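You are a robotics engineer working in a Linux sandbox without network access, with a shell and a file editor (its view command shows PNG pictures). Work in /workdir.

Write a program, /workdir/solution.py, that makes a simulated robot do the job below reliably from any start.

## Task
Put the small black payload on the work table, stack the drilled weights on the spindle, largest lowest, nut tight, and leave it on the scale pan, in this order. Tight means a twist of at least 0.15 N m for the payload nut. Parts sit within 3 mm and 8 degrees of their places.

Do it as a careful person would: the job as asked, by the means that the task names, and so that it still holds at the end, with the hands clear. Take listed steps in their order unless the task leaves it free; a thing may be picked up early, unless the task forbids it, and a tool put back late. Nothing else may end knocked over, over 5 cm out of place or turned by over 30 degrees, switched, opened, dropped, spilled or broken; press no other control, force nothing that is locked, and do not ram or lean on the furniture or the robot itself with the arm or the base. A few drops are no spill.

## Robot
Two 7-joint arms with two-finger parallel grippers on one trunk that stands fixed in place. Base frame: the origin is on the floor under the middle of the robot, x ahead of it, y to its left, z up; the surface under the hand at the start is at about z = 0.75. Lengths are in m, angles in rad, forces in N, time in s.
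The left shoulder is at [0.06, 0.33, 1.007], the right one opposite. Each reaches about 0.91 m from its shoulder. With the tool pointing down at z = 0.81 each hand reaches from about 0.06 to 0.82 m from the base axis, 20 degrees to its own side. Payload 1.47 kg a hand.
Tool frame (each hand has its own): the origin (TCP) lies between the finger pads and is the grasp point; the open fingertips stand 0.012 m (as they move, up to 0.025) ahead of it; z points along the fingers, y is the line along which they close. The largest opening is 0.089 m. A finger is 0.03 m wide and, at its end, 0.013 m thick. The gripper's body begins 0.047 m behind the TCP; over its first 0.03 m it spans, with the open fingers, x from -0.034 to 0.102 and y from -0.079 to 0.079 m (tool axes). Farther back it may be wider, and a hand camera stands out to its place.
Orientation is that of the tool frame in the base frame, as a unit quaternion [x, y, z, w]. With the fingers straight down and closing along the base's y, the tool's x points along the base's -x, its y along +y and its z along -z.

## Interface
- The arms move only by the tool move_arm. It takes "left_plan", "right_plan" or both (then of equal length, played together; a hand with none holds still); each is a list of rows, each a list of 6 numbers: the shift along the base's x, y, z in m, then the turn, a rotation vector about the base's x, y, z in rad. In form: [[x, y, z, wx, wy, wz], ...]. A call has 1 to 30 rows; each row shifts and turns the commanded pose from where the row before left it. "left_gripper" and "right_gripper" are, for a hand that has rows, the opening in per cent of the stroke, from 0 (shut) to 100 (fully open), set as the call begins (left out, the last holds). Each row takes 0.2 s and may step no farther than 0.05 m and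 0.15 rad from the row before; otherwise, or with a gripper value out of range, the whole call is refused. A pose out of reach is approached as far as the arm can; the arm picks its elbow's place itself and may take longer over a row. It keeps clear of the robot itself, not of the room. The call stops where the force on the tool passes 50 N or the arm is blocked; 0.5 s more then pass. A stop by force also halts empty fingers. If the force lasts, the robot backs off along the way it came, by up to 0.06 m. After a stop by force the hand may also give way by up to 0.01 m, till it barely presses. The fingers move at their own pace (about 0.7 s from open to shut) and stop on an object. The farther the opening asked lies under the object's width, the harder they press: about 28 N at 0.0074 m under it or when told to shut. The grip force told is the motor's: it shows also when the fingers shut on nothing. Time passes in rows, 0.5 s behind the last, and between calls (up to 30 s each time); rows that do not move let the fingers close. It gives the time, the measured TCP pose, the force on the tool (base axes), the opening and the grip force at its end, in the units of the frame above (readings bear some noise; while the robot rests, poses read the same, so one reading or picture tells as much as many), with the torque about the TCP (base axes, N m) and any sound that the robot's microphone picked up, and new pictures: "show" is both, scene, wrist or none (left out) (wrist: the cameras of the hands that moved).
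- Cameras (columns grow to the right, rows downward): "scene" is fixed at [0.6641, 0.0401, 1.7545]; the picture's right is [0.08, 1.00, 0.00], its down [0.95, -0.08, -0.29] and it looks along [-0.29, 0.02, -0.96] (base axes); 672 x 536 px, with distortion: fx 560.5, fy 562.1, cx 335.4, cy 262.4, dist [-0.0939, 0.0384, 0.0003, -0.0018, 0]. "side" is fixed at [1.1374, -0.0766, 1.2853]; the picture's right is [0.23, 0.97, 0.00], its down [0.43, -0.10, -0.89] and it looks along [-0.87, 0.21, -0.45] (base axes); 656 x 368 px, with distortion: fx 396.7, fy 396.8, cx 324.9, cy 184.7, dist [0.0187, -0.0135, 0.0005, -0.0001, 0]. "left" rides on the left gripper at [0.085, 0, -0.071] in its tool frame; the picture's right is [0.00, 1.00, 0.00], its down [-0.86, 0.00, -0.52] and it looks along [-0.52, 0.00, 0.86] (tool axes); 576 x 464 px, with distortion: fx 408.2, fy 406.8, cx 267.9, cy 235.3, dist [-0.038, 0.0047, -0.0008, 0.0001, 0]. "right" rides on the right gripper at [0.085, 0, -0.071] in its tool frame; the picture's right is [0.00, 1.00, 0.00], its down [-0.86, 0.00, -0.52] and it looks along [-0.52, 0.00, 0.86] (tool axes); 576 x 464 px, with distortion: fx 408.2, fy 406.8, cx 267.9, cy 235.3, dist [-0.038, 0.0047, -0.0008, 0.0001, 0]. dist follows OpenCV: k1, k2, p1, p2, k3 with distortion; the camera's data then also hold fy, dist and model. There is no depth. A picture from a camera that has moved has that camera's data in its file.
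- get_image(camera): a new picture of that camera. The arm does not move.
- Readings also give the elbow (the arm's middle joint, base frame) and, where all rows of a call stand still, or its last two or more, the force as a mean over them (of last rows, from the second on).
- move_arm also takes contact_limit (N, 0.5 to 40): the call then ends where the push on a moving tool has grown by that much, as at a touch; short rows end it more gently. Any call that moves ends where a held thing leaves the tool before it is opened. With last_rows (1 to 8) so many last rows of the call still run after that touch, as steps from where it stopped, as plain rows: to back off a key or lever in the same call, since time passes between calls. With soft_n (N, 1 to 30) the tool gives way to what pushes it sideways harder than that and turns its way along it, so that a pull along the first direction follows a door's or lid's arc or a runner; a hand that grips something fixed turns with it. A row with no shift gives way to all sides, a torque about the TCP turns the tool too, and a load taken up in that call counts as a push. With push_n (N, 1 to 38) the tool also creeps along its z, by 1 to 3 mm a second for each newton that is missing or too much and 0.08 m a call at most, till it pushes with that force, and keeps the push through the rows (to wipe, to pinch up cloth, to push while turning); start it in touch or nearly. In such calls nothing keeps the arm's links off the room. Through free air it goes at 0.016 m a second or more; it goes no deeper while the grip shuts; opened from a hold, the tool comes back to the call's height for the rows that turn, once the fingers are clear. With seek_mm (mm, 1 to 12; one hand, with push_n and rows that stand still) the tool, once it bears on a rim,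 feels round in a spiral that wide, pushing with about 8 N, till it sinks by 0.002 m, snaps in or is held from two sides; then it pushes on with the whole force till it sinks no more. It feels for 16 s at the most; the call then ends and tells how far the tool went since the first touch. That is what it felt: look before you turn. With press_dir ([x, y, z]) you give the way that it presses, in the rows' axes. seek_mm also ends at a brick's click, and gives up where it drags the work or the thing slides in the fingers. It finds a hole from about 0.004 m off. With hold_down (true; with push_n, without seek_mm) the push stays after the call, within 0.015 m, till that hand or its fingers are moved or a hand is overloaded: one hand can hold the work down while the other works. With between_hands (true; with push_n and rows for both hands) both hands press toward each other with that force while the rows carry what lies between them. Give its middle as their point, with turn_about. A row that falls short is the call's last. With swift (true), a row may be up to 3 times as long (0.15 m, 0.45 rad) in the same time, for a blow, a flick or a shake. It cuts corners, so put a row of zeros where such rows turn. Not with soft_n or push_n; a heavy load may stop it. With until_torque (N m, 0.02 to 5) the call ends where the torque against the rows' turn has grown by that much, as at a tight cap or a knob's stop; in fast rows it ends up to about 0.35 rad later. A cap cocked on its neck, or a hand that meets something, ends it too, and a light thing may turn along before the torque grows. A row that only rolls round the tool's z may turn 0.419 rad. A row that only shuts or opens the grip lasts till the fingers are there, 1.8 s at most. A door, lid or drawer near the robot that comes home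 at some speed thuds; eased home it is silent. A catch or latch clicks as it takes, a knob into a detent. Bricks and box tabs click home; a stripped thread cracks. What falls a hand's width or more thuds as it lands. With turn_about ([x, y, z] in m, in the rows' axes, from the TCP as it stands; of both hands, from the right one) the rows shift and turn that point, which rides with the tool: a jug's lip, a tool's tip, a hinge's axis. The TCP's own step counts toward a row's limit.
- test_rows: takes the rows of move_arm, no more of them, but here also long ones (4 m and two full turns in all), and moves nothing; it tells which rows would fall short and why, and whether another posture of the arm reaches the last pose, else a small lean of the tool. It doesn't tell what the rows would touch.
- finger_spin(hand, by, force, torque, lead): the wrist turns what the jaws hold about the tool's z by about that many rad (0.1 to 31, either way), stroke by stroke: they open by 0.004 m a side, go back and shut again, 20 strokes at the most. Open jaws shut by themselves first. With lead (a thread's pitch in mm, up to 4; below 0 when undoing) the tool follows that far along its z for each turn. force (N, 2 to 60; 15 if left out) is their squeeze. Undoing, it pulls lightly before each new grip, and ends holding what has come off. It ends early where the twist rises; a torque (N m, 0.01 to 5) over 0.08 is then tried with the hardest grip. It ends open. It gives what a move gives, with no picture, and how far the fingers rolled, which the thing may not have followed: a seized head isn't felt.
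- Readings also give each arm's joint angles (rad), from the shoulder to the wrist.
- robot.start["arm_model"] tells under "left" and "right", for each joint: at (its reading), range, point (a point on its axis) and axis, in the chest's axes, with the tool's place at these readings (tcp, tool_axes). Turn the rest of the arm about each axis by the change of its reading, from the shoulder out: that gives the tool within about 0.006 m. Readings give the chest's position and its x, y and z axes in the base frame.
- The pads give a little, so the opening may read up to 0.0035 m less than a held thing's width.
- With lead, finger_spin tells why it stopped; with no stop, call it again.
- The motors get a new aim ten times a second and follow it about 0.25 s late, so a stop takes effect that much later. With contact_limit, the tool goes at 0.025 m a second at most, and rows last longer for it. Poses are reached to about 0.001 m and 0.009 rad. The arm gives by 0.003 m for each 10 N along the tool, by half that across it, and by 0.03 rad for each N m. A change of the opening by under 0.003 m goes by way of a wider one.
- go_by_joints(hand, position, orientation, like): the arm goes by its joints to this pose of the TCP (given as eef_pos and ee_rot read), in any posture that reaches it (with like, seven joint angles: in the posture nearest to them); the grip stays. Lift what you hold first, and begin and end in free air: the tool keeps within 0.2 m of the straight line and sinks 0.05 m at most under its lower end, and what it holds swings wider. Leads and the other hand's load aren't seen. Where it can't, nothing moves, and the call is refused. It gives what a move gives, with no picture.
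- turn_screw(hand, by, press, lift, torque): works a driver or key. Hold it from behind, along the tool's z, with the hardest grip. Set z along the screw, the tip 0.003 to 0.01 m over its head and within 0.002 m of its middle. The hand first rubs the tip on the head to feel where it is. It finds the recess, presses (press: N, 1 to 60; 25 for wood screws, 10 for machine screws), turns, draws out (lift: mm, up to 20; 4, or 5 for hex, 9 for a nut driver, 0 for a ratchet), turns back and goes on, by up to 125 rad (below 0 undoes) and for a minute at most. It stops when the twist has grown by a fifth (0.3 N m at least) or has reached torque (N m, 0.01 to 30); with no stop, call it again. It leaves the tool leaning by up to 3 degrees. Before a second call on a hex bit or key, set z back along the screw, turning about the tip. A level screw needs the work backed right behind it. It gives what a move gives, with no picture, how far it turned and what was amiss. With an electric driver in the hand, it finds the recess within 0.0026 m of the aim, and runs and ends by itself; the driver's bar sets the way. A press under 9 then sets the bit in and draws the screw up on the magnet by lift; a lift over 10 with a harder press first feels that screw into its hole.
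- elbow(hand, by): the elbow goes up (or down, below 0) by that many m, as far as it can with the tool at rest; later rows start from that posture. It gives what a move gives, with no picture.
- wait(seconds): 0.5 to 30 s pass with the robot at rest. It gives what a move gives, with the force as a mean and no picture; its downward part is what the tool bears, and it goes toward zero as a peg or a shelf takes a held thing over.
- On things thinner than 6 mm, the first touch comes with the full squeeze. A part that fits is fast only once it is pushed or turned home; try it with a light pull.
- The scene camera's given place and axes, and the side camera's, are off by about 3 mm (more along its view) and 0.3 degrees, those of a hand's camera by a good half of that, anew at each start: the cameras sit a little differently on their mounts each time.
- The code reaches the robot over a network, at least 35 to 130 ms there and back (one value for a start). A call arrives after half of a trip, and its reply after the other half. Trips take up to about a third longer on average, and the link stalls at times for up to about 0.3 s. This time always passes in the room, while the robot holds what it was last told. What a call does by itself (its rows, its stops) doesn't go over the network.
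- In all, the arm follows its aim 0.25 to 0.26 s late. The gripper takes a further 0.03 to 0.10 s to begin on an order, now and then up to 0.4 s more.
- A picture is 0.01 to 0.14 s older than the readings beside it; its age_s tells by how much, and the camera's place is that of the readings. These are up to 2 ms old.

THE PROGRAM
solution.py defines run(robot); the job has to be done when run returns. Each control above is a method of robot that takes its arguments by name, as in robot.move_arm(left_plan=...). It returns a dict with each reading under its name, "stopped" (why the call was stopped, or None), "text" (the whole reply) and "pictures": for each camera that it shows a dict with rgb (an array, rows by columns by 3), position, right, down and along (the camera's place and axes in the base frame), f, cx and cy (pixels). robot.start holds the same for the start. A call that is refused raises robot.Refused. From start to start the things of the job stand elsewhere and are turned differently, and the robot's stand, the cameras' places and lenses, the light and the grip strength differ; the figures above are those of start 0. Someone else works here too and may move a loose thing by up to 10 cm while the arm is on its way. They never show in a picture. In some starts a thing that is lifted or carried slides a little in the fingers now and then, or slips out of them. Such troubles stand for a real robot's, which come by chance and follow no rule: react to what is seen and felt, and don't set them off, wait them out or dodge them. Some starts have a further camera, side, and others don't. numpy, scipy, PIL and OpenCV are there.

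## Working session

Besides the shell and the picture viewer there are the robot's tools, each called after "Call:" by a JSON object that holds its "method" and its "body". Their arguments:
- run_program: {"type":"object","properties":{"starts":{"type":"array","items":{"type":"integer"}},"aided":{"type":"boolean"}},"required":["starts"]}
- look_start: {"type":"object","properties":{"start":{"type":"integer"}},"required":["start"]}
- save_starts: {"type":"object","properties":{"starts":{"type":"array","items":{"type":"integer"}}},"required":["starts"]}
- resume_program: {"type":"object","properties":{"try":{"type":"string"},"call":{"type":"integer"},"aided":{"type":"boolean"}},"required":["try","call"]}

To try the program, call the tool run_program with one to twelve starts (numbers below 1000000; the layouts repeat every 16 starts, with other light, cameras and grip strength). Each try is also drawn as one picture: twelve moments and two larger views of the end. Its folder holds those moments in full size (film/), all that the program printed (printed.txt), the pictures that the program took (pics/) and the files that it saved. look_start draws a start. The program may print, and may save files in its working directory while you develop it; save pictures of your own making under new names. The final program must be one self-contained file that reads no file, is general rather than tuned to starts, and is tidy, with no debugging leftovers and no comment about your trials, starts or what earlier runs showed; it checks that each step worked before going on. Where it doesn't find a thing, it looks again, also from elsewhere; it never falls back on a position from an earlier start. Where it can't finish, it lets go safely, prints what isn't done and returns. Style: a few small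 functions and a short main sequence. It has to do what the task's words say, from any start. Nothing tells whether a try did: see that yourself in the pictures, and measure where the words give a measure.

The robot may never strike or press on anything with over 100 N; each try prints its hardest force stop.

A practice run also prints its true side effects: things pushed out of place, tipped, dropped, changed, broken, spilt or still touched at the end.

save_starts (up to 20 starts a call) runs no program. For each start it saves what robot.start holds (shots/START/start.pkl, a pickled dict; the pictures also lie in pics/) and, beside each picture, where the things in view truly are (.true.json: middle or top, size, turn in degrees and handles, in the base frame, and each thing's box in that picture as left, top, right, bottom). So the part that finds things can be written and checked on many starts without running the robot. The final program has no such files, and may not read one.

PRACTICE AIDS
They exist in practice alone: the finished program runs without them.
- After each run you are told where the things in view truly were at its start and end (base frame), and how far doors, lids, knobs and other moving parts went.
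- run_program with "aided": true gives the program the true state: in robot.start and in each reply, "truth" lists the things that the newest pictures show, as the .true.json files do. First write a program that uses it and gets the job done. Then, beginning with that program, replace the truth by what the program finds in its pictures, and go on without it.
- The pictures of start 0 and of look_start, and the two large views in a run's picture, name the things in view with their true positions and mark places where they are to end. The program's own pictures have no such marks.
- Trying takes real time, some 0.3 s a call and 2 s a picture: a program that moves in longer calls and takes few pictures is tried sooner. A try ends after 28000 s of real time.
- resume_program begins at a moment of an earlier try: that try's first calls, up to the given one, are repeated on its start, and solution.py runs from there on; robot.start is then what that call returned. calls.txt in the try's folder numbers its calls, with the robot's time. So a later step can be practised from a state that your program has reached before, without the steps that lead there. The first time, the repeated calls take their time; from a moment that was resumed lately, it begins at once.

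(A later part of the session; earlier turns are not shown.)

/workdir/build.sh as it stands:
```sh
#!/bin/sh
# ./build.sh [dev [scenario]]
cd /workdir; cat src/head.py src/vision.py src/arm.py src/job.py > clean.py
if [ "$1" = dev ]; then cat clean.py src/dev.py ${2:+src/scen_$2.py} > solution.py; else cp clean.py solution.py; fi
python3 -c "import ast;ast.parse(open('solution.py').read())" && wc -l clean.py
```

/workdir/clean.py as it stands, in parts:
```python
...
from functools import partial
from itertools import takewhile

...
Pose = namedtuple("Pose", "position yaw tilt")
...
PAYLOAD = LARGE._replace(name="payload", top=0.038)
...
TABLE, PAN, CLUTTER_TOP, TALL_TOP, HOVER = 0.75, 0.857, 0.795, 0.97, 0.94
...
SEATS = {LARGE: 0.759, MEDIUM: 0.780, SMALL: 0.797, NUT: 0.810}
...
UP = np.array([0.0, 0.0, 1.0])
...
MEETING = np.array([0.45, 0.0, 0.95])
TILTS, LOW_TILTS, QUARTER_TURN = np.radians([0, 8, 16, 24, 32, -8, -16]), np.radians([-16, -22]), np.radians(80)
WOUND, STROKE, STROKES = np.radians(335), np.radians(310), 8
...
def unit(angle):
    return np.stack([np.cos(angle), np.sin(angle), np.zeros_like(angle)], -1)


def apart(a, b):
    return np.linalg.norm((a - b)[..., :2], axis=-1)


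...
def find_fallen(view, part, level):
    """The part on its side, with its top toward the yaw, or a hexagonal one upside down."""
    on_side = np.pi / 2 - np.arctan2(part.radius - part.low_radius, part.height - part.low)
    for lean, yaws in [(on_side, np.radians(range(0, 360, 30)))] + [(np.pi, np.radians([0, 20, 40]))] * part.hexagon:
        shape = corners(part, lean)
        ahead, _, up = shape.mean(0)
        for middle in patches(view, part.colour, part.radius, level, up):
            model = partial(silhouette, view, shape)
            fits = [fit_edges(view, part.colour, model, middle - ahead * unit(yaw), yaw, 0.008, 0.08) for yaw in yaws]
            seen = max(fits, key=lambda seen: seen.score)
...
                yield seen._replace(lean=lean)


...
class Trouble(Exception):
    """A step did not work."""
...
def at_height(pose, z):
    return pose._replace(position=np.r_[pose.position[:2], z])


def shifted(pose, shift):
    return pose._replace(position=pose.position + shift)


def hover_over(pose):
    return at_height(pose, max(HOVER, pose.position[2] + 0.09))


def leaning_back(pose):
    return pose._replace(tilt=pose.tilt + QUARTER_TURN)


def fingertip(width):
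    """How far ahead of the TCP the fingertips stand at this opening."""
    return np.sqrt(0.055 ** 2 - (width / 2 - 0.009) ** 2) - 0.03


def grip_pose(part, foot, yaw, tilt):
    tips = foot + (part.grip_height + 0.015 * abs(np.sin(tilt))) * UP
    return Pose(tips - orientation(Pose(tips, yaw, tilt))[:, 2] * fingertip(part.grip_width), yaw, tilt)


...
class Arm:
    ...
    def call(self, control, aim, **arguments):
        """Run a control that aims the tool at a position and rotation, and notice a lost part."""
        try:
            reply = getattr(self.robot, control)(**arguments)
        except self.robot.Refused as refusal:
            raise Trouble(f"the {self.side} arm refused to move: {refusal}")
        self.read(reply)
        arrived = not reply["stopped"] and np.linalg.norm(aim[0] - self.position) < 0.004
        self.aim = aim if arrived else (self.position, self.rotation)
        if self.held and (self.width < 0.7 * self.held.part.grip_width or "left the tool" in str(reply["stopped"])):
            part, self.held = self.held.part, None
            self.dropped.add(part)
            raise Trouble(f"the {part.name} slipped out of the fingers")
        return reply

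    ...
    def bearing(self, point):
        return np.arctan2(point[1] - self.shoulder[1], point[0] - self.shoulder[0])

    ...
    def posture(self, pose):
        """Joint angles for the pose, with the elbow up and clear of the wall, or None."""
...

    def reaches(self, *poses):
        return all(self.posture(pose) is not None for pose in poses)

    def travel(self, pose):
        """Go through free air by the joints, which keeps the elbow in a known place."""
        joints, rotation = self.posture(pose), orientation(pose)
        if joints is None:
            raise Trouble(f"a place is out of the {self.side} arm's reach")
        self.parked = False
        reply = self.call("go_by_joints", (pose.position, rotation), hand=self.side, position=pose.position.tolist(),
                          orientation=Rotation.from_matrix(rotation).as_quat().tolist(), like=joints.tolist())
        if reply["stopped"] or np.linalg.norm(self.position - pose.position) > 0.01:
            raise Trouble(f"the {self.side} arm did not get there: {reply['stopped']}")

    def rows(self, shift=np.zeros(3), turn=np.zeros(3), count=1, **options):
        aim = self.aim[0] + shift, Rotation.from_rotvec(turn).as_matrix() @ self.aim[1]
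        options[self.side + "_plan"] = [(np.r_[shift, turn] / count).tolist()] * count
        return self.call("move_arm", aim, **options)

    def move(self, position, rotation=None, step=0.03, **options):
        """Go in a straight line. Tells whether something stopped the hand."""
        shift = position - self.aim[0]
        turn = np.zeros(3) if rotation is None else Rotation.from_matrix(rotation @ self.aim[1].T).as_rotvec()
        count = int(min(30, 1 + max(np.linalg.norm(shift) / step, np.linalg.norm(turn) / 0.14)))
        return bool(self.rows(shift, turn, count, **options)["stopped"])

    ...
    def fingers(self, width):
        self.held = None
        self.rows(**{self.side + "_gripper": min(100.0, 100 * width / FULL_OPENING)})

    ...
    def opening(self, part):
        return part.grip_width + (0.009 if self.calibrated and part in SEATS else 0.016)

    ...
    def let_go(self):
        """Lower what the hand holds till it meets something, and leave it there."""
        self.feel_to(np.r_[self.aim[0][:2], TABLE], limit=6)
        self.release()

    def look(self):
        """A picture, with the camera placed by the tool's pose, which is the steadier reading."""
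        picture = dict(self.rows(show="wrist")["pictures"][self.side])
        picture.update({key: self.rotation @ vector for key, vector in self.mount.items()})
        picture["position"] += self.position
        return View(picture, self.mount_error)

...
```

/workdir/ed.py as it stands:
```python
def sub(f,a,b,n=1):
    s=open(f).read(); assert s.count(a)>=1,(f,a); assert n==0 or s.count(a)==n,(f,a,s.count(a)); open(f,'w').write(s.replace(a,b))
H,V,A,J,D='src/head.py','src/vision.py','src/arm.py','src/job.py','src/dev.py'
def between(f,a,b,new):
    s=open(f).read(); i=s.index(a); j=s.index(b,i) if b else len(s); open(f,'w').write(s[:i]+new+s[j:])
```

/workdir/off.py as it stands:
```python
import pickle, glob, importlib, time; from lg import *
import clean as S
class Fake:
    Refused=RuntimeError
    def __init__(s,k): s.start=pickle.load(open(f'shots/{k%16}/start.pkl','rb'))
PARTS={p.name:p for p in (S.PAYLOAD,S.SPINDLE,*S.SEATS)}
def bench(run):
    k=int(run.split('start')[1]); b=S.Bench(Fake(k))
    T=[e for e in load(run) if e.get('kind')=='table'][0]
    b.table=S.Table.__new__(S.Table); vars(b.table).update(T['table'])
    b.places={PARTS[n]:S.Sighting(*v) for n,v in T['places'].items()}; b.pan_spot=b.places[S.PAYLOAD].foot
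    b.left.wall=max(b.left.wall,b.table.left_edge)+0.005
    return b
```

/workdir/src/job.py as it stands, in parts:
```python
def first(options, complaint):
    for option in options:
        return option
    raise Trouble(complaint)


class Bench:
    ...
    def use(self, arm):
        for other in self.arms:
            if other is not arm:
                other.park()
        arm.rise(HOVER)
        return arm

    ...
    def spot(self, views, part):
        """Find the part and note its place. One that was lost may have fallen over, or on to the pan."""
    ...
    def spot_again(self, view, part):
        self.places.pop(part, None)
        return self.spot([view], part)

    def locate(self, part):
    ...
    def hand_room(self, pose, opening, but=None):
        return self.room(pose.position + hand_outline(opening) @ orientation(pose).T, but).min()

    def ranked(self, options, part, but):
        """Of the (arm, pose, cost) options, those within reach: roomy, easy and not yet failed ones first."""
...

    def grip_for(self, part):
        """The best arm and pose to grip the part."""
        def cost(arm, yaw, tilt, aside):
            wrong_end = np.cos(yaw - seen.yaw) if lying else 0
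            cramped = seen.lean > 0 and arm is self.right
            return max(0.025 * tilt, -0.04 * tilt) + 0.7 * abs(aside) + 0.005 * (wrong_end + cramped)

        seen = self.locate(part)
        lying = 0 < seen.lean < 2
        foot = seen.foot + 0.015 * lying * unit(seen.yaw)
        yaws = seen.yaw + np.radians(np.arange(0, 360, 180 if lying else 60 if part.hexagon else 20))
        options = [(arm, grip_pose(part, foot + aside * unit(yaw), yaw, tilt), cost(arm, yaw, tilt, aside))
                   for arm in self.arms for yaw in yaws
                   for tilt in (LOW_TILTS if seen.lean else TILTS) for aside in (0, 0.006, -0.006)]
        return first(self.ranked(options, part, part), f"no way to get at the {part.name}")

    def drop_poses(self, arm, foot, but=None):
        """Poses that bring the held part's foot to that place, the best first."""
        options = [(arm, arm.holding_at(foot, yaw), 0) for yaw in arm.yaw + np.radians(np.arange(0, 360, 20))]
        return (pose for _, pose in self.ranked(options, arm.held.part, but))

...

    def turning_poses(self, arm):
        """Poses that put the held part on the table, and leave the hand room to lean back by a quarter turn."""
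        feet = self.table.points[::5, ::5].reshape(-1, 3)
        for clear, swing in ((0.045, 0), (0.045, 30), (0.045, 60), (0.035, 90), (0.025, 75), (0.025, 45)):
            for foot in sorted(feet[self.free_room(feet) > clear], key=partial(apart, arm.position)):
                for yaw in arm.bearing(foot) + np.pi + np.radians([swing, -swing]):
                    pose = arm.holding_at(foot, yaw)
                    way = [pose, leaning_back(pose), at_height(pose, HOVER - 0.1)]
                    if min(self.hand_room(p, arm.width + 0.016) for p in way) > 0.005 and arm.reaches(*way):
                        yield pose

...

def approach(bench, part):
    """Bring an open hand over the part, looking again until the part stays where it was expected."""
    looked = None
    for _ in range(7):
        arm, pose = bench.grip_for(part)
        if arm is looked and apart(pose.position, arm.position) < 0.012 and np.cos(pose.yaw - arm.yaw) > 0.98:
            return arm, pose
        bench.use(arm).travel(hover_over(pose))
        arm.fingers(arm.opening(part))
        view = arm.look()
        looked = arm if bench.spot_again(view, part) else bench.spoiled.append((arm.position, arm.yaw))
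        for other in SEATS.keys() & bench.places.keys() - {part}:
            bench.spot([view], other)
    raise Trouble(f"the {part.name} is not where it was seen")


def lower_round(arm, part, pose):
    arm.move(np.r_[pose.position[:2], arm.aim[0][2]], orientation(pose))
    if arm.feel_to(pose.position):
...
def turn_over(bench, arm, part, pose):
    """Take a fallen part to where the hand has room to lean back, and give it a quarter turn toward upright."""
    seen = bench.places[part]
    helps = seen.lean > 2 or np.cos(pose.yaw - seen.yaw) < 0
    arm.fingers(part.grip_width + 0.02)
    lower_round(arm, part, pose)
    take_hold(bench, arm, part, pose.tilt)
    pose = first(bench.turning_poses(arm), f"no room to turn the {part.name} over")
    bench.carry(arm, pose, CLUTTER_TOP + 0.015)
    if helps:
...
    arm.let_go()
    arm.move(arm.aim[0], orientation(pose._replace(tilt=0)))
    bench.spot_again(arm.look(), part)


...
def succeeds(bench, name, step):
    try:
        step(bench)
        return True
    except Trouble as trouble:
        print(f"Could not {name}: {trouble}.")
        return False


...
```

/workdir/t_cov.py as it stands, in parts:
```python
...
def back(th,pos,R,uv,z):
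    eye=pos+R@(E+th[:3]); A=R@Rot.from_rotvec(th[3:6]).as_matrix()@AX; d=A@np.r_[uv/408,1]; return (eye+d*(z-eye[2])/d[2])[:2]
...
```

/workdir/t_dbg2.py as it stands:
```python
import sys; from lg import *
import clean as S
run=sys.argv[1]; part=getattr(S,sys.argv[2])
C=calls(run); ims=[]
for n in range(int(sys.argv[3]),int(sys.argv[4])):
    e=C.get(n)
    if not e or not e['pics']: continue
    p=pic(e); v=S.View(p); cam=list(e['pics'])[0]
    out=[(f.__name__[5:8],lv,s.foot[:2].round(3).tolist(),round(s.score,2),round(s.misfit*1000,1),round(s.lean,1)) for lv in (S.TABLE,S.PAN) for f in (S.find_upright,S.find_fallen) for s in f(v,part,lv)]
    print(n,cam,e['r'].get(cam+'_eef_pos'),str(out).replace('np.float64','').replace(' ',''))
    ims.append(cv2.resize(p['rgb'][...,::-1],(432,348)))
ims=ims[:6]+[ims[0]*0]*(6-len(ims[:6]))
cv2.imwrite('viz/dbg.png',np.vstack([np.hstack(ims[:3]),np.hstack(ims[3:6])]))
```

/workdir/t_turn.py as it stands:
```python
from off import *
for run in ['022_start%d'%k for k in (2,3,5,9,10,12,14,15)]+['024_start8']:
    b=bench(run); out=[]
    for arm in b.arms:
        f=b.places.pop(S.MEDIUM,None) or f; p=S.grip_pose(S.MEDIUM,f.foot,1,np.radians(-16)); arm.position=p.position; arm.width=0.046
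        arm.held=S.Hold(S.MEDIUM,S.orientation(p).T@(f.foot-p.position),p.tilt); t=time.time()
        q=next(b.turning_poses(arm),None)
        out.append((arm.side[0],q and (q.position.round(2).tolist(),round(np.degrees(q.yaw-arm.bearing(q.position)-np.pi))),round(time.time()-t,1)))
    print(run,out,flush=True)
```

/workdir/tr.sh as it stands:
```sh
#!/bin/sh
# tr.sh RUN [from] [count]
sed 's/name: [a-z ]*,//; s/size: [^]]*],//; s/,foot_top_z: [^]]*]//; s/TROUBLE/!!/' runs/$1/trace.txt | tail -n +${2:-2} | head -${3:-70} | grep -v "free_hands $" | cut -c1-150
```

Call:
{"method": "run_program", "body": {"starts": [15,9], "aided": true}}

```text
start 15: the program ran to its end; ended at 836 s after 376 calls; force stops 0; side effects: none; picture: runs/025_start15/film.png
truly, at the start (base frame, m): small black payload middle [0.508, 0.28, 0.875], turned 10.0 degrees; work table top [0.657, -0.1, 0.75], turned 0.0 degrees; scale pan top [0.511, 0.284, 0.857], turned 2.0 degrees; payload spindle middle [0.261, 0.047, 0.785], turned -88.0 degrees; large drilled weight middle [0.362, 0.057, 0.76], turned -53.0 degrees; medium drilled weight middle [0.541, 0.066, 0.758], turned -61.0 degrees; small drilled weight middle [0.647, 0.141, 0.756], turned -14.0 degrees; payload nut middle [0.448, 0.037, 0.757], turned 167.0 degrees; two kilo iron weight middle [0.396, 0.275, 0.879], turned 38.0 degrees; steel scale pan middle [0.455, 0.283, 0.851], turned 2.0 degrees; scale power switch middle [0.339, 0.243, 0.805], turned to 12.0 degrees (shut -12.0, open 12.0); five hundred gram iron weight middle [0.396, -0.078, 0.769], turned -6.0 degrees; bench scale middle [0.456, 0.256, 0.802], turned 2.0 degrees; one kilo iron weight middle [0.3, -0.086, 0.773], turned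 4.0 degrees; two hundred gram iron weight middle [0.468, -0.11, 0.766], turned 10.0 degrees; zero key middle [0.504, 0.154, 0.821], slid to -0.0 (shut 0.0, open 0.001)
truly, at the end (base frame, m): small black payload middle [0.642, 0.043, 0.768], turned 29.0 degrees; work table top [0.657, -0.1, 0.75], turned 0.0 degrees; scale pan top [0.511, 0.284, 0.857], turned 2.0 degrees; payload spindle middle [0.261, 0.047, 0.785], turned -88.0 degrees; large drilled weight middle [0.362, 0.057, 0.76], turned -53.0 degrees; medium drilled weight middle [0.711, 0.194, 0.766], turned 7.0 degrees; small drilled weight middle [0.703, 0.109, 0.756], turned 7.0 degrees; payload nut middle [0.688, 0.266, 0.757], turned 122.0 degrees; unit key middle [0.54, 0.155, 0.821], slid to -0.0 (shut 0.0, open 0.001); tare key middle [0.522, 0.154, 0.821], slid to -0.0 (shut 0.0, open 0.001); cal key middle [0.535, 0.14, 0.809], slid to -0.0 (shut 0.0, open 0.001); zero key middle [0.504, 0.154, 0.821], slid to -0.0 (shut 0.0, open 0.001); steel scale pan middle [0.455, 0.283, 0.851], turned 2.0 degrees; memory plus key middle [0.517, 0.139, 0.809], slid to -0.0 (shut 0.0, open 0.001); lid middle [0.27, -0.435, 0.96], turned -55.0 degrees; pieces key middle [0.499, 0.139, 0.809], slid to -0.0 (shut 0.0, open 0.001)
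truly, parts that move: scale power switch turns from -12 (shut) to 12 (open) degrees: 12 at the start, 12 to 12 on the way, 12 at the end; zero key slides from 0 (shut) to 1 (open) mm: -0 at the start, -0 to -0 on the way, -0 at the end; tare key slides from 0 (shut) to 1 (open) mm: -0 at the start, -0 to -0 on the way, -0 at the end; unit key slides from 0 (shut) to 1 (open) mm: -0 at the start, -0 to -0 on the way, -0 at the end; pieces key slides from 0 (shut) to 1 (open) mm: -0 at the start, -0 to -0 on the way, -0 at the end; memory plus key slides from 0 (shut) to 1 (open) mm: -0 at the start, -0 to -0 on the way, -0 at the end; cal key slides from 0 (shut) to 1 (open) mm: -0 at the start, -0 to -0 on the way, -0 at the end; weight case lid turns from 0 (shut) to 105 (open) degrees: -0 at the start, -0 to -0 on the way, -0 at the end
Could not right payload: the left arm refused to move: it found no way there; nothing moved.
Could not free: the payload does not stand where it was put.
Could not lay large weight: the large weight is not where it was seen.
Could not right large weight: the large weight is not where it was seen.
Could not right large weight: the large weight is not where it was seen.
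Could not lay medium weight: the hand touched something on its way to the medium weight.
Could not right medium weight: the left arm refused to move: it found no way there; nothing moved.
Could not free: the medium weight does not stand where it was put.
Could not right medium weight: the left arm refused to move: it found no way there; nothing moved.
Could not free: the medium weight does not stand where it was put.
Could not lay small weight: the left arm refused to move: it found no way there; nothing moved.
Could not lay nut: the left arm refused to move: it found no way there; nothing moved.

start 9: the program ran to its end; ended at 967 s after 394 calls; force stops 0; side effects: pressed on wally+ with the arm or base; picture: runs/025_start9/film.png
truly, at the start (base frame, m): small black payload middle [0.625, 0.194, 0.875], turned -9.0 degrees; work table top [0.707, -0.2, 0.75], turned 0.0 degrees; scale pan top [0.63, 0.197, 0.857], turned -17.0 degrees; payload spindle middle [0.332, 0.033, 0.785], turned -41.0 degrees; large drilled weight middle [0.384, -0.064, 0.76], turned 60.0 degrees; medium drilled weight middle [0.49, -0.039, 0.758], turned -80.0 degrees; small drilled weight middle [0.565, -0.042, 0.756], turned -20.0 degrees; payload nut middle [0.663, -0.09, 0.757], turned 139.0 degrees; one kilo iron weight middle [0.35, -0.186, 0.773], turned 4.0 degrees; two kilo iron weight middle [0.518, 0.225, 0.879], turned 19.0 degrees; five hundred gram iron weight middle [0.446, -0.178, 0.769], turned -6.0 degrees; wooden weight tray middle [0.44, -0.185, 0.758], turned 0.0 degrees; two hundred gram iron weight middle [0.518, -0.21, 0.766], turned 10.0 degrees; hundred gram iron weight middle [0.518, -0.156, 0.764], turned -12.0 degrees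; lid middle [0.32, -0.535, 0.96], turned -55.0 degrees; scale power switch middle [0.453, 0.214, 0.805], turned to 12.0 degrees (shut -12.0, open 12.0)
truly, at the end (base frame, m): small black payload middle [0.313, 0.203, 0.768], turned -85.0 degrees; work table top [0.707, -0.2, 0.75], turned 0.0 degrees; scale pan top [0.63, 0.197, 0.857], turned -17.0 degrees; payload spindle middle [0.282, 0.03, 0.785], turned -138.0 degrees; large drilled weight middle [0.331, 0.006, 0.76], turned 3.0 degrees; medium drilled weight middle [0.465, -0.035, 0.766], turned 86.0 degrees; small drilled weight middle [0.597, -0.046, 0.756], turned 19.0 degrees; payload nut middle [0.569, -0.041, 0.757], turned -171.0 degrees; memory plus key middle [0.588, 0.058, 0.809], slid to -0.0 (shut 0.0, open 0.001); cal key middle [0.605, 0.052, 0.809], slid to -0.0 (shut 0.0, open 0.001); tare key middle [0.597, 0.07, 0.821], slid to -0.0 (shut 0.0, open 0.001); unit key middle [0.614, 0.065, 0.821], slid to -0.0 (shut 0.0, open 0.001); zero key middle [0.58, 0.076, 0.821], slid to -0.0 (shut 0.0, open 0.001); pieces key middle [0.571, 0.063, 0.809], slid to -0.0 (shut 0.0, open 0.001); hundred gram iron weight middle [0.518, -0.156, 0.764], turned -12.0 degrees; fifty gram iron weight middle [0.562, -0.178, 0.762], turned 20.0 degrees
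truly, parts that move: scale power switch turns from -12 (shut) to 12 (open) degrees: 12 at the start, 12 to 12 on the way, 12 at the end; zero key slides from 0 (shut) to 1 (open) mm: -0 at the start, -0 to -0 on the way, -0 at the end; unit key slides from 0 (shut) to 1 (open) mm: -0 at the start, -0 to -0 on the way, -0 at the end; tare key slides from 0 (shut) to 1 (open) mm: -0 at the start, -0 to -0 on the way, -0 at the end; pieces key slides from 0 (shut) to 1 (open) mm: -0 at the start, -0 to -0 on the way, -0 at the end; memory plus key slides from 0 (shut) to 1 (open) mm: -0 at the start, -0 to -0 on the way, -0 at the end; cal key slides from 0 (shut) to 1 (open) mm: -0 at the start, -0 to -0 on the way, -0 at the end; weight case lid turns from 0 (shut) to 105 (open) degrees: -0 at the start, -0 to -0 on the way, -0 at the end
Could not lay large weight: the hand touched something on its way to the large weight.
Could not right large weight: the hand touched something on its way to the large weight.
Could not right large weight: the hand touched something on its way to the large weight.
Could not lay medium weight: the medium weight is not where it was seen.
Could not right medium weight: the medium weight is not where it was seen.
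Could not right medium weight: the medium weight is not where it was seen.
Could not right nut: the nut sits badly in the fingers.
```

```bash
cd /workdir && for s in 15 9; do echo "#### $s"; ./tr.sh 025_start$s 7 200 | grep -v "skim\|take_hold\|put_on_table\|free_hands" | sed 's/,room,\([-0-9.]*\).*,lean/ r\1 lean/; s/turned[^,]*,//; s/centre: //; s/,yaw/ y/; s/approach/ap/' | cut -c1-110; done
```

```text
#### 15
===== payload
28 t62 ap (pay,l,([0.647,0.286,0.776]) y,191,tilt,0 r36.0 lean,0,(1.37))
  ! 38 move_arm stopped in row 10 (left hand): the arm was blocked (forearm on something outside); the command
43 t96 turn_over ((1.4),{[0.686,0.264,0.773] y: -138.0,tilt: 82})
46 t103 ap (pay,l,([0.683,0.265,0.779]) y,298,tilt,-16 r20.0 lean,82,(0.56))
61 t146 turn_over (3.1,{[0.638,0.043,0.768] y: -150.0,tilt: 180})
   --
64 t151 ap (pay,l,([0.639,0.049,0.779]) y,240,tilt,-16 r17.9 lean,180,(0.72))
78 t184 turn_over ((1.4),{[0.686,0.084,0.773] y: 114.0,tilt: 82})
81 t191 ap (pay,l,([0.68 ,0.076,0.779]) y,38,tilt,-16 r9.9 lean,82,(0.68))
  ! 92 move_arm None [(left hand out of reach,aped as far as the arm can,row 6 (row 6: the arm is stretched; s
94 t220 turn_over ((1.4),{[0.622,0.038,0.773] y: -102.0,tilt: 82})
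98 t228 ap (pay,l,([0.619,0.035,0.779]) y,3,tilt,-16 r-4.0 lean,82,(0.65))
REFUSED go_by_joints it found no way there; nothing moved
106 t245 turn_over !! the left arm refused to move: it found no way there; nothing moved
116 t265 ap (pay,l,([0.648,0.065,0.779]) y,243,tilt,-16 r20.0 lean,82,(0.67))
130 t296 turn_over (0.0,{[0.643,0.041,0.768] y: 29.0,tilt: 0})
133 t301 ap (pay,l,([0.643,0.043,0.776]) y,209,tilt,0 r28.8 lean,0,(1.39))
   end {[0.642,0.043,0.768] y: 29.0,tilt: 0}
===== large weight
161 t363 ap !! the large weight is not where it was seen
   --
183 t410 ap !! the large weight is not where it was seen
205 t457 ap !! the large weight is not where it was seen
   end {[0.362,0.057,0.76] y: -53.0,tilt: 0}
===== medium weight
209 t463 ap (med,l,([0.543,0.063,0.779]) y,119,tilt,-8 r14.4 lean,0,(0.77))
  ! 220 move_arm stopped in row 10 (left hand): the arm was blocked (forearm on something outside); the comman
  ! 221 move_arm stopped in row 10 (left hand): the force on the tool changed by as much as was asked; the com
  ! 222 move_arm None [(the left forearm leant on something,up to 24 N,)]
  ! 223 move_arm stopped in row 2 (left hand): the arm was blocked; the commanded pose is now the measured one
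  ! 224 move_arm None [(the left forearm leant on something,up to 6 N,)]
225 t500 turn_over ((1.4),{[0.69,0.168,0.766] y: 7.0,tilt: 83})
229 t508 ap (med,l,([0.683,0.18 ,0.781]) y,290,tilt,-16 r-7.7 lean,83,(0.76))
233 t524 turn_over !! the hand touched something on its way to the medium weight
   --
241 t537 ap (med,l,([0.681,0.185,0.781]) y,289,tilt,-16 r-3.9 lean,83,(0.76))
REFUSED go_by_joints it found no way there; nothing moved
249 t555 turn_over !! the left arm refused to move: it found no way there; nothing moved
259 t571 ap (med,l,([0.711,0.191,0.781]) y,292,tilt,-16 r20.7 lean,83,(0.84))
REFUSED go_by_joints it found no way there; nothing moved
266 t587 turn_over !! the left arm refused to move: it found no way there; nothing moved
   end {[0.71,0.195,0.766] y: 12.0,tilt: 83}
===== small weight
276 t604 ap (sma,l,([0.648,0.143,0.778]) y,167,tilt,0 r26.7 lean,0,(0.72))
REFUSED go_by_joints it found no way there; nothing moved
285 t628 turn_over !! the left arm refused to move: it found no way there; nothing moved
   --
312 t687 ap (sma,l,([0.704,0.109,0.778]) y,187,tilt,0 r25.3 lean,0,(0.65))
   end {[0.703,0.109,0.756] y: 7.0,tilt: 0}
===== nut
326 t725 ap (nut,l,([0.451,0.039,0.778]) y,120,tilt,0 r20.0 lean,0,(0.95))
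  ! 336 move_arm stopped in row 10 (left hand): the arm was blocked (forearm on something outside); the comman
341 t762 turn_over (0.0,{[0.714,0.221,0.757] y: 122.0,tilt: 0})
350 t780 ap (nut,l,([0.715,0.213,0.781]) y,76,tilt,-16 r3.2 lean,90,(0.54))
REFUSED go_by_joints it found no way there; nothing moved
358 t799 turn_over !! the left arm refused to move: it found no way there; nothing moved
   --
368 t816 ap (nut,l,([0.687,0.266,0.778]) y,260,tilt,0 r39.3 lean,0,(0.88))
   end {[0.688,0.266,0.757] y: 122.0,tilt: 0}
cpu 187
#### 9
===== payload
29 t63 ap (pay,l,([0.394,0.278,0.776]) y,311,tilt,0 r16.5 lean,0,(1.3))
  ! 42 move_arm stopped in row 6 (left hand): the arm was blocked (forearm on something outside); the commande
  ! 43 move_arm stopped in row 2 (left hand): the arm was blocked (forearm on something outside); the commande
  ! 44 move_arm stopped in row 1 (left hand): the arm was blocked (forearm on something outside); the commande
44 t102 turn_over ((1.4),{[0.354,0.103,0.773] y: -25.0,tilt: 82})
  ! 45 move_arm stopped in row 2 (left hand): the arm was blocked (forearm on something outside); the commande
  ! 46 go_by_joints None [(the left forearm leant on something,up to 51 N,)]
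48 t109 ap (pay,l,([0.35 ,0.089,0.78 ]) y,80,tilt,-22 r5.7 lean,82,(0.73))
  ! 61 move_arm stopped in row 4 (left hand): the arm was blocked (forearm on something outside); the commande
  ! 62 move_arm stopped in row 3 (left hand): the arm was blocked (forearm on something outside); the commande
63 t138 turn_over (3.1,{[0.337,0.095,0.768] y: 53.0,tilt: 180})
   --
  ! 64 move_arm stopped in row 2 (left hand): the arm was blocked (forearm on something outside); the commande
67 t145 ap (pay,l,([0.334,0.086,0.779]) y,84,tilt,-16 r8.9 lean,180,(0.95))
  ! 75 move_arm stopped in row 3 (left hand): the arm was blocked (forearm on something outside); the commande
  ! 76 move_arm stopped in row 14 (left hand): the force on the tool changed by as much as was asked; the comm
  ! 78 move_arm stopped in row 4 (left hand): the arm was blocked (forearm on something outside); the commande
  ! 79 move_arm stopped in row 2 (left hand): the arm was blocked (forearm on something outside); the commande
80 t171 turn_over (3.1,{[0.3,0.161,0.768] y: 25.0,tilt: 180})
  ! 81 move_arm stopped in row 2 (left hand): the arm was blocked (forearm on something outside); the commande
85 t180 ap (pay,r,([0.305,0.166,0.779]) y,235,tilt,-16 r44.2 lean,180,(0.86))
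99 t208 turn_over ((1.4),{[0.302,0.186,0.773] y: -40.0,tilt: 82})
102 t212 ap (pay,r,([0.305,0.188,0.779]) y,244,tilt,-16 r55.7 lean,82,(0.69))
115 t238 turn_over (0.0,{[0.311,0.204,0.768] y: -85.0,tilt: 0})
118 t243 ap (pay,r,([0.313,0.203,0.776]) y,215,tilt,0 r32.0 lean,0,(1.39))
   end {[0.313,0.203,0.768] y: -85.0,tilt: 0}
===== large weight
128 t264 ap (lar,r,([ 0.383,-0.064, 0.776]) y,120,tilt,0 r16.0 lean,0,(0.95))
144 t302 turn_over (0.0,{[0.331,0.006,0.76] y: 3.0,tilt: 0})
147 t307 ap (lar,l,([0.334,0.007,0.776]) y,243,tilt,0 r-4.6 lean,0,(0.63))
151 t324 turn_over !! the hand touched something on its way to the large weight
   --
159 t338 ap (lar,l,([0.334,0.007,0.776]) y,242,tilt,0 r-4.4 lean,0,(0.65))
166 t354 ap (lar,l,([0.334,0.007,0.776]) y,242,tilt,0 r-4.4 lean,0,(0.68))
   end {[0.331,0.006,0.76] y: 3.0,tilt: 0}
===== medium weight
173 t372 ap (med,l,([ 0.492,-0.042, 0.777]) y,161,tilt,0 r28.3 lean,0,(0.85))
188 t410 turn_over ((1.4),{[0.467,-0.036,0.766] y: 85.0,tilt: 83})
209 t476 ap !! the medium weight is not where it was seen
   --
231 t543 ap !! the medium weight is not where it was seen
253 t610 ap !! the medium weight is not where it was seen
   end {[0.467,-0.036,0.766] y: 85.0,tilt: 83}
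===== small weight
257 t618 ap (sma,l,([ 0.561,-0.042, 0.778]) y,39,tilt,0 r24.3 lean,0,(0.74))
  ! 271 move_arm stopped in row 7 (left hand): the arm was blocked (forearm on something outside); the command
272 t661 turn_over ((1.4),{[0.301,0.142,0.763] y: -73.0,tilt: 83})
277 t672 ap (sma,r,([0.288,0.136,0.781]) y,30,tilt,-16 r10.2 lean,82,(0.94))
292 t714 turn_over ((1.4),{[0.555,-0.056,0.763] y: 45.0,tilt: 83})
   --
295 t719 ap (sma,r,([ 0.568,-0.065, 0.781]) y,147,tilt,-16 r12.0 lean,82,(0.94))
309 t752 turn_over (0.0,{[0.595,-0.047,0.756] y: 18.0,tilt: 0})
312 t759 ap (sma,r,([ 0.593,-0.047, 0.778]) y,78,tilt,0 r28.7 lean,0,(0.89))
   end {[0.594,-0.046,0.756] y: 18.0,tilt: 0}
===== nut
323 t785 ap (nut,r,([ 0.661,-0.089, 0.778]) y,80,tilt,0 r28.9 lean,0,(0.92))
  ! 339 move_arm stopped in row 6 (left hand): the arm was blocked (forearm on something outside); the command
340 t838 turn_over (False,{[0.301,0.137,0.763] y: -58.0,tilt: 90})
358 t874 ap (nut,r,([0.288,0.13 ,0.781]) y,33,tilt,-16 r6.7 lean,90,(0.88))
373 t915 turn_over ((1.6),{[0.569,-0.046,0.763] y: 177.0,tilt: 144})
   --
377 t924 ap (nut,l,([ 0.567,-0.044, 0.778]) y,360,tilt,0 r7.1 lean,0,(0.87))
386 t946 ap (nut,l,([ 0.566,-0.04 , 0.778]) y,360,tilt,0 r5.7 lean,0,(0.84))
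   end {[0.569,-0.041,0.757] y: -171.0,tilt: 180}
cpu 244
```

```bash
cd /workdir && sed -i 's/if not e or not e\[.pics.\]: continue/if not e or not e["pics"] or (len(sys.argv)>5 and "scene" in e["pics"]): continue/' t_dbg2.py && python3 t_dbg2.py 025_start15 LARGE 138 162 | cut -c1-200; cp viz/dbg.png viz/dbg_a.png; python3 t_dbg2.py 025_start9 MEDIUM 188 210 | cut -c1-260
```

```text
140 left [0.6428, 0.0436, 0.9397] []
143 left [0.3642, 0.0538, 0.9397] [('upr',0.75,[0.365,0.058],(0.7),(-0.1),0.0)]
146 left [0.3629, 0.0553, 0.94] [('upr',0.75,[0.364,0.055],(0.63),(-0.1),0.0)]
149 left [0.366, 0.0532, 0.94] [('upr',0.75,[0.365,0.058],(0.7),(-0.1),0.0)]
152 left [0.3636, 0.0568, 0.9399] [('upr',0.75,[0.364,0.056],(0.69),(-0.1),0.0)]
155 left [0.3663, 0.0529, 0.94] [('upr',0.75,[0.365,0.058],(0.7),(-0.1),0.0)]
158 left [0.3635, 0.0555, 0.9401] [('upr',0.75,[0.364,0.055],(0.65),(-0.1),0.0)]
161 left [0.3664, 0.0533, 0.9403] [('upr',0.75,[0.365,0.058],(0.7),(-0.1),0.0)]
188 left [0.4463, -0.0425, 0.9398] [('fal',0.75,[0.476,-0.038],(0.87),(0.5),(1.4))]
191 left [0.4614, -0.0358, 0.9404] [('fal',0.75,[0.473,-0.036],(0.96),(0.3),(1.4))]
194 left [0.4653, -0.0332, 0.9403] [('fal',0.75,[0.476,-0.038],(0.86),(0.4),(1.4))]
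197 left [0.4621, -0.0368, 0.9399] [('fal',0.75,[0.473,-0.036],(0.94),(0.3),(1.4))]
200 left [0.465, -0.033, 0.9399] [('fal',0.75,[0.476,-0.038],(0.87),(0.4),(1.4))]
203 left [0.4621, -0.036, 0.9401] [('fal',0.75,[0.473,-0.036],(0.95),(0.3),(1.4))]
206 left [0.465, -0.0324, 0.9403] [('fal',0.75,[0.477,-0.038],(0.89),(0.3),(1.4))]
209 left [0.4622, -0.0369, 0.9401] [('fal',0.75,[0.473,-0.036],(0.94),(0.3),(1.4))]
```

View /workdir/viz/dbg_a.png

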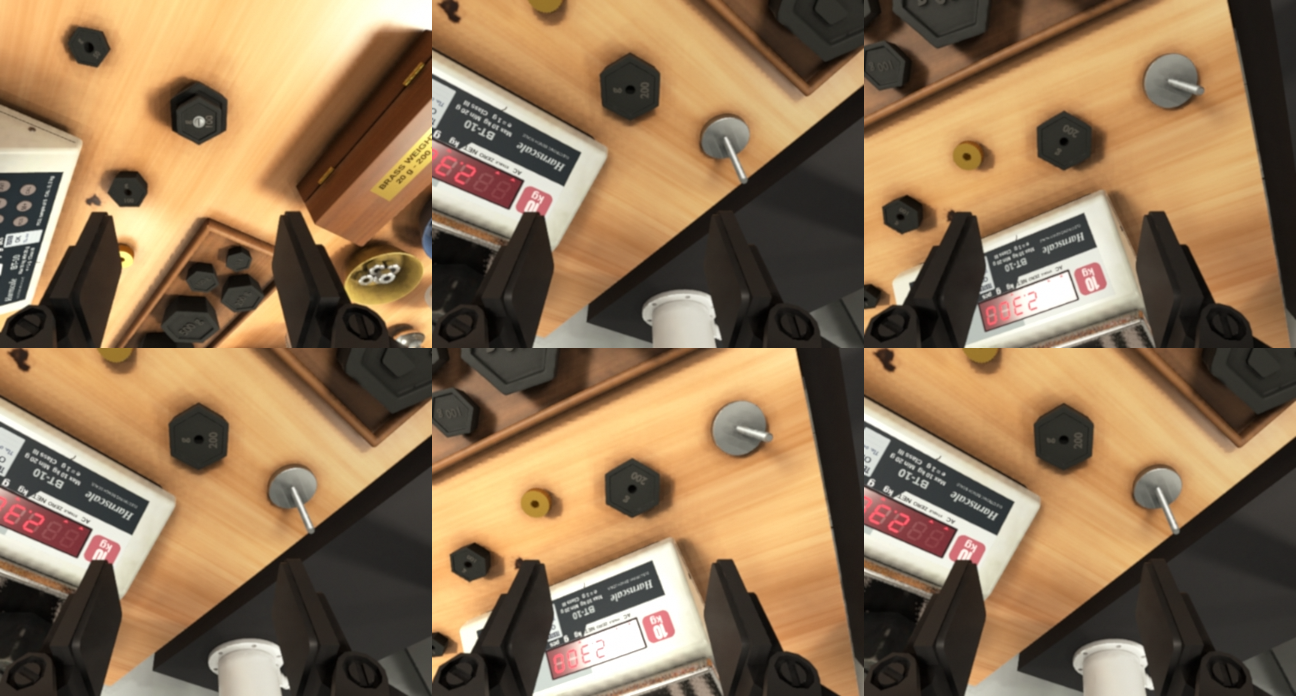

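```bash
cd /workdir && python3 - <<'E'
from ed import *
sub(V,'if seen.score > 0.5 and abs(seen.misfit) < 0.001:','if seen.score > (0.5 if part is PAYLOAD else 0.6) and abs(seen.misfit) < 0.001:')
sub(A,'''        try:
            reply = getattr(self.robot, control)(**arguments)
        except self.robot.Refused as refusal:
            raise Trouble(f"the {self.side} arm refused to move: {refusal}")
''','''        reply = getattr(self.robot, control)(**arguments)
''')
between(A,'''    def travel(self, pose):''','''    def rows(''','''    def is_over(self, pose):
        return apart(pose.position, self.position) < 0.012 and np.cos(pose.yaw - self.yaw) > 0.98

    def halfway_to(self, pose):
        middle = (self.position + pose.position) / 2
        rolls = np.array([self.yaw - self.bearing(self.position), pose.yaw - self.bearing(pose.position)])
        return Pose(middle, self.bearing(middle) + np.mean(rolls % (2 * np.pi)), (self.tilt + pose.tilt) / 2)

    def travel(self, pose, splits=2):
        """Go through free air by the joints, which keeps the elbow in a known place. A wide swing goes in stages."""
        joints, rotation = self.posture(pose), orientation(pose)
        if joints is None:
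            raise Trouble(f"a place is out of the {self.side} arm's reach")
        self.parked = False
        try:
            reply = self.call("go_by_joints", (pose.position, rotation), hand=self.side, like=joints.tolist(),
                              position=pose.position.tolist(),
                              orientation=Rotation.from_matrix(rotation).as_quat().tolist())
        except self.robot.Refused:
            if not splits:
                raise
            self.travel(self.halfway_to(pose), splits - 1)
            return self.travel(pose, splits - 1)
        if reply["stopped"] or np.linalg.norm(self.position - pose.position) > 0.01:
            raise Trouble(f"the {self.side} arm did not get there: {reply['stopped']}")

''')
sub(A,'''    def reaches(self, *poses):
        return all(self.posture(pose) is not None for pose in poses)
''','''    def reaches(self, *poses):
        return all(self.posture(pose) is not None for pose in poses)

    def follows(self, poses):
        """Whether the arm gets from each of these poses to the next without a flip of the wrist."""
        return self.reaches(*poses) and abs(np.diff([self.posture(pose) for pose in poses], axis=0)).max() < 0.5
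''')
sub(A,'''def leaning_back(pose):
    return pose._replace(tilt=pose.tilt + QUARTER_TURN)
''','''def quarter_turn(pose):
    """The stages by which a hand, a little over this pose, leans back."""
    return [shifted(pose, 0.03 * UP)._replace(tilt=pose.tilt + turn) for turn in np.radians(np.linspace(0, 80, 6))]
''')
sub(H,'TILTS, LOW_TILTS, QUARTER_TURN = np.radians([0, 8, 16, 24, 32, -8, -16]), np.radians([-16, -22]), np.radians(80)','TILTS, LOW_TILTS = np.radians([0, 8, 16, 24, 32, -8, -16]), np.radians([-16, -22])')
sub(J,'''                    way = [pose, leaning_back(pose), at_height(pose, HOVER - 0.1)]
                    if min(self.hand_room(p, arm.width + 0.016) for p in way) > 0.005 and arm.reaches(*way):
''','''                    stages = quarter_turn(pose)
                    ends = pose, at_height(stages[-1], pose.position[2])
                    if min(self.hand_room(end, arm.width + 0.016) for end in ends) > 0.005 and arm.follows(stages):
''')
sub(J,'''        for clear, swing in ((0.045, 0), (0.045, 30), (0.045, 60), (0.035, 90), (0.025, 75), (0.025, 45)):''','''        for clear, swing in product((0.05, 0.035), (0, 30, 60, 90)):''')
sub(H,'from itertools import takewhile','from itertools import product, takewhile')
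sub(J,'''    if helps:
        arm.move(pose.position + 0.035 * UP, orientation(leaning_back(pose)))
    arm.let_go()
    arm.move(arm.aim[0], orientation(pose._replace(tilt=0)))
''','''    for stage in quarter_turn(pose) if helps else []:
        arm.travel(stage)
    arm.let_go()
    arm.travel(hover_over(pose._replace(tilt=0)))
''')
between(J,'''    def grip_for(self, part):''','''    def drop_poses(''','''    def grip_for(self, part, looking=None):
        """The best arm and pose to grip the part. An arm that is `looking` at it would rather stay."""
        def option(arm, yaw, tilt, aside):
            pose = grip_pose(part, foot + aside * unit(yaw), yaw, tilt)
            wrong_end = np.cos(yaw - seen.yaw) if lying else 0
            stays = arm is looking and arm.is_over(pose)
            return arm, pose, max(0.025 * tilt, -0.04 * tilt) + 0.7 * abs(aside) + 0.005 * (wrong_end - stays)

        seen = self.locate(part)
        lying = 0 < seen.lean < 2
        foot = seen.foot + 0.015 * lying * unit(seen.yaw)
        yaws = seen.yaw + np.radians(np.arange(0, 360, 180 if lying else 60 if part.hexagon else 20))
        options = starmap(option, product(self.arms, yaws, LOW_TILTS if seen.lean else TILTS, (0, 0.006, -0.006)))
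        return first(self.ranked(options, part, part), f"no way to get at the {part.name}")

''')
sub(H,'import product, takewhile','import product, starmap, takewhile')
between(J,'''    looked = None
    for _ in range(7):''','''    raise Trouble(f"the {part.name} is not where it was seen")''','''    arm, pose = bench.grip_for(part)
    for _ in range(7):
        bench.use(arm).travel(hover_over(pose))
        arm.fingers(arm.opening(part))
        view = arm.look()
        looking = arm if bench.spot_again(view, part) else None
        if not looking:
            bench.spoiled.append((arm.position, arm.yaw))
        for other in SEATS.keys() & bench.places.keys() - {part}:
            bench.spot([view], other)
        arm, pose = bench.grip_for(part, looking)
        if arm is looking and arm.is_over(pose):
            return arm, pose
''')
sub(J,'''    except Trouble as trouble:''','''    except (Trouble, bench.robot.Refused) as trouble:''')
E
./build.sh dev lay; python3 t_turn.py
```

```text
1062 clean.py
022_start2 [('r', ([0.33, 0.0, 0.78], 89), 9.5), ('l', None, 10.1)]
022_start3 [('r', None, 9.6), ('l', ([0.68, 0.13, 0.78], -59), 1.4)]
022_start5 [('r', None, 6.0), ('l', ([0.69, 0.12, 0.78], 59), 0.8)]
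022_start9 [('r', ([0.34, 0.19, 0.78], 0), 0.4), ('l', None, 8.9)]
022_start10 [('r', None, 4.8), ('l', None, 4.6)]
022_start12 [('r', None, 12.2), ('l', ([0.67, 0.04, 0.78], 60), 1.5)]
022_start14 [('r', None, 6.3), ('l', ([0.66, 0.13, 0.78], -59), 0.6)]
022_start15 [('r', ([0.24, 0.23, 0.78], 0), 3.0), ('l', ([0.68, 0.07, 0.78], -60), 0.7)]
024_start8 [('r', ([0.34, 0.19, 0.78], 0), 1.7), ('l', None, 5.1)]
```

```bash
cd /workdir && python3 - <<'E'
from ed import *
between(A,'''def quarter_turn(pose):''','''def fingertip(''','''def leaning_back(pose, turn):
    """The stages by which a hand, a little over this pose, leans back."""
    return [shifted(pose, 0.03 * UP)._replace(tilt=pose.tilt + part) for part in np.linspace(0, turn, 6)]


''')
sub(J,'''    def turning_poses(self, arm):
        """Poses that put the held part on the table, and leave the hand room to lean back by a quarter turn."""''','''    def turning_poses(self, arm, turn):
        """Poses that put the held part on the table, and leave the hand room to lean back that far."""''')
sub(J,'stages = quarter_turn(pose)','stages = leaning_back(pose, turn)')
sub(J,'''    helps = seen.lean > 2 or np.cos(pose.yaw - seen.yaw) < 0
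''','''    turn, helps = np.radians(76 if seen.lean > 2 else 52), seen.lean > 2 or np.cos(pose.yaw - seen.yaw) < 0
''')
sub(J,'bench.turning_poses(arm)','bench.turning_poses(arm, turn)')
sub(J,'quarter_turn(pose) if helps','leaning_back(pose, turn) if helps')
sub(J,'and give it a quarter turn toward upright."""','and turn it on till it falls toward upright."""')
sub(A,'axis=0)).max() < 0.5','axis=0)).max() < 0.6')
sub(J,'product((0.05, 0.035), (0, 30, 60, 90))','product((0.05, 0.033), range(0, 180, 30))')
E
./build.sh dev lay; sed -i 's/q=next(b.turning_poses(arm),None)/q=next(b.turning_poses(arm,np.radians(int(sys.argv[1]))),None)/' t_turn.py; (python3 t_turn.py 52 > /tmp/a.txt &  python3 t_turn.py 76 >/tmp/b.txt; wait); cat /tmp/a.txt /tmp/b.txt
```

```text
1062 clean.py
022_start2 [('r', ([0.65, -0.04, 0.78], -30), 4.3), ('l', ([0.34, 0.02, 0.78], 0), 14.0)]
022_start3 [('r', ([0.61, 0.0, 0.78], 0), 0.1), ('l', ([0.55, -0.0, 0.78], 0), 0.1)]
022_start5 [('r', ([0.24, 0.11, 0.78], 59), 10.8), ('l', ([0.69, 0.18, 0.78], 0), 0.2)]
022_start9 [('r', ([0.3, -0.03, 0.78], 0), 0.1), ('l', ([0.34, 0.19, 0.78], -59), 2.3)]
022_start10 [('r', None, 10.4), ('l', ([0.71, 0.42, 0.78], 30), 5.9)]
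022_start12 [('r', ([0.65, -0.04, 0.78], -30), 3.6), ('l', ([0.69, 0.18, 0.78], 0), 1.9)]
022_start14 [('r', ([0.6, 0.11, 0.78], -89), 5.6), ('l', ([0.61, 0.1, 0.78], 0), 0.0)]
022_start15 [('r', ([0.59, 0.02, 0.78], 0), 0.1), ('l', ([0.65, 0.06, 0.78], 0), 0.1)]
024_start8 [('r', ([0.36, 0.17, 0.78], 0), 0.2), ('l', ([0.38, 0.21, 0.78], -59), 1.0)]
022_start2 [('r', ([0.34, 0.05, 0.78], 59), 12.8), ('l', ([0.34, 0.02, 0.78], 0), 7.4)]
022_start3 [('r', ([0.31, 0.02, 0.78], -59), 2.1), ('l', ([0.68, 0.13, 0.78], -59), 1.0)]
022_start5 [('r', None, 7.6), ('l', ([0.69, 0.12, 0.78], 59), 0.6)]
022_start9 [('r', ([0.34, 0.19, 0.78], 0), 0.4), ('l', ([0.34, 0.19, 0.78], -59), 1.2)]
022_start10 [('r', None, 7.1), ('l', ([0.34, 0.37, 0.78], 59), 3.9)]
022_start12 [('r', ([0.37, 0.02, 0.78], -59), 5.0), ('l', ([0.67, 0.02, 0.78], 60), 1.5)]
022_start14 [('r', ([0.31, 0.1, 0.78], -59), 9.9), ('l', ([0.65, 0.12, 0.78], 59), 0.8)]
022_start15 [('r', ([0.24, 0.21, 0.78], 0), 5.9), ('l', ([0.65, 0.06, 0.78], 59), 0.8)]
024_start8 [('r', ([0.38, 0.21, 0.78], 0), 0.2), ('l', ([0.36, 0.17, 0.78], -89), 0.9)]
```

```bash
cd /workdir && python3 - <<'E'
from ed import *
sub(J,'''            wrong_end = np.cos(yaw - seen.yaw) if lying else 0
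            stays = arm is looking and arm.is_over(pose)
            return arm, pose, max(0.025 * tilt, -0.04 * tilt) + 0.7 * abs(aside) + 0.005 * (wrong_end - stays)
''','''            hard_to_turn = lying * np.cos(yaw - seen.yaw) + (seen.lean > 0 and arm is self.right)
            stays = arm is looking and arm.is_over(pose)
            return arm, pose, max(0.025 * tilt, -0.04 * tilt) + 0.7 * abs(aside) + 0.005 * (hard_to_turn - stays)
''')
E
./build.sh dev lay
```

```text
1062 clean.py
```

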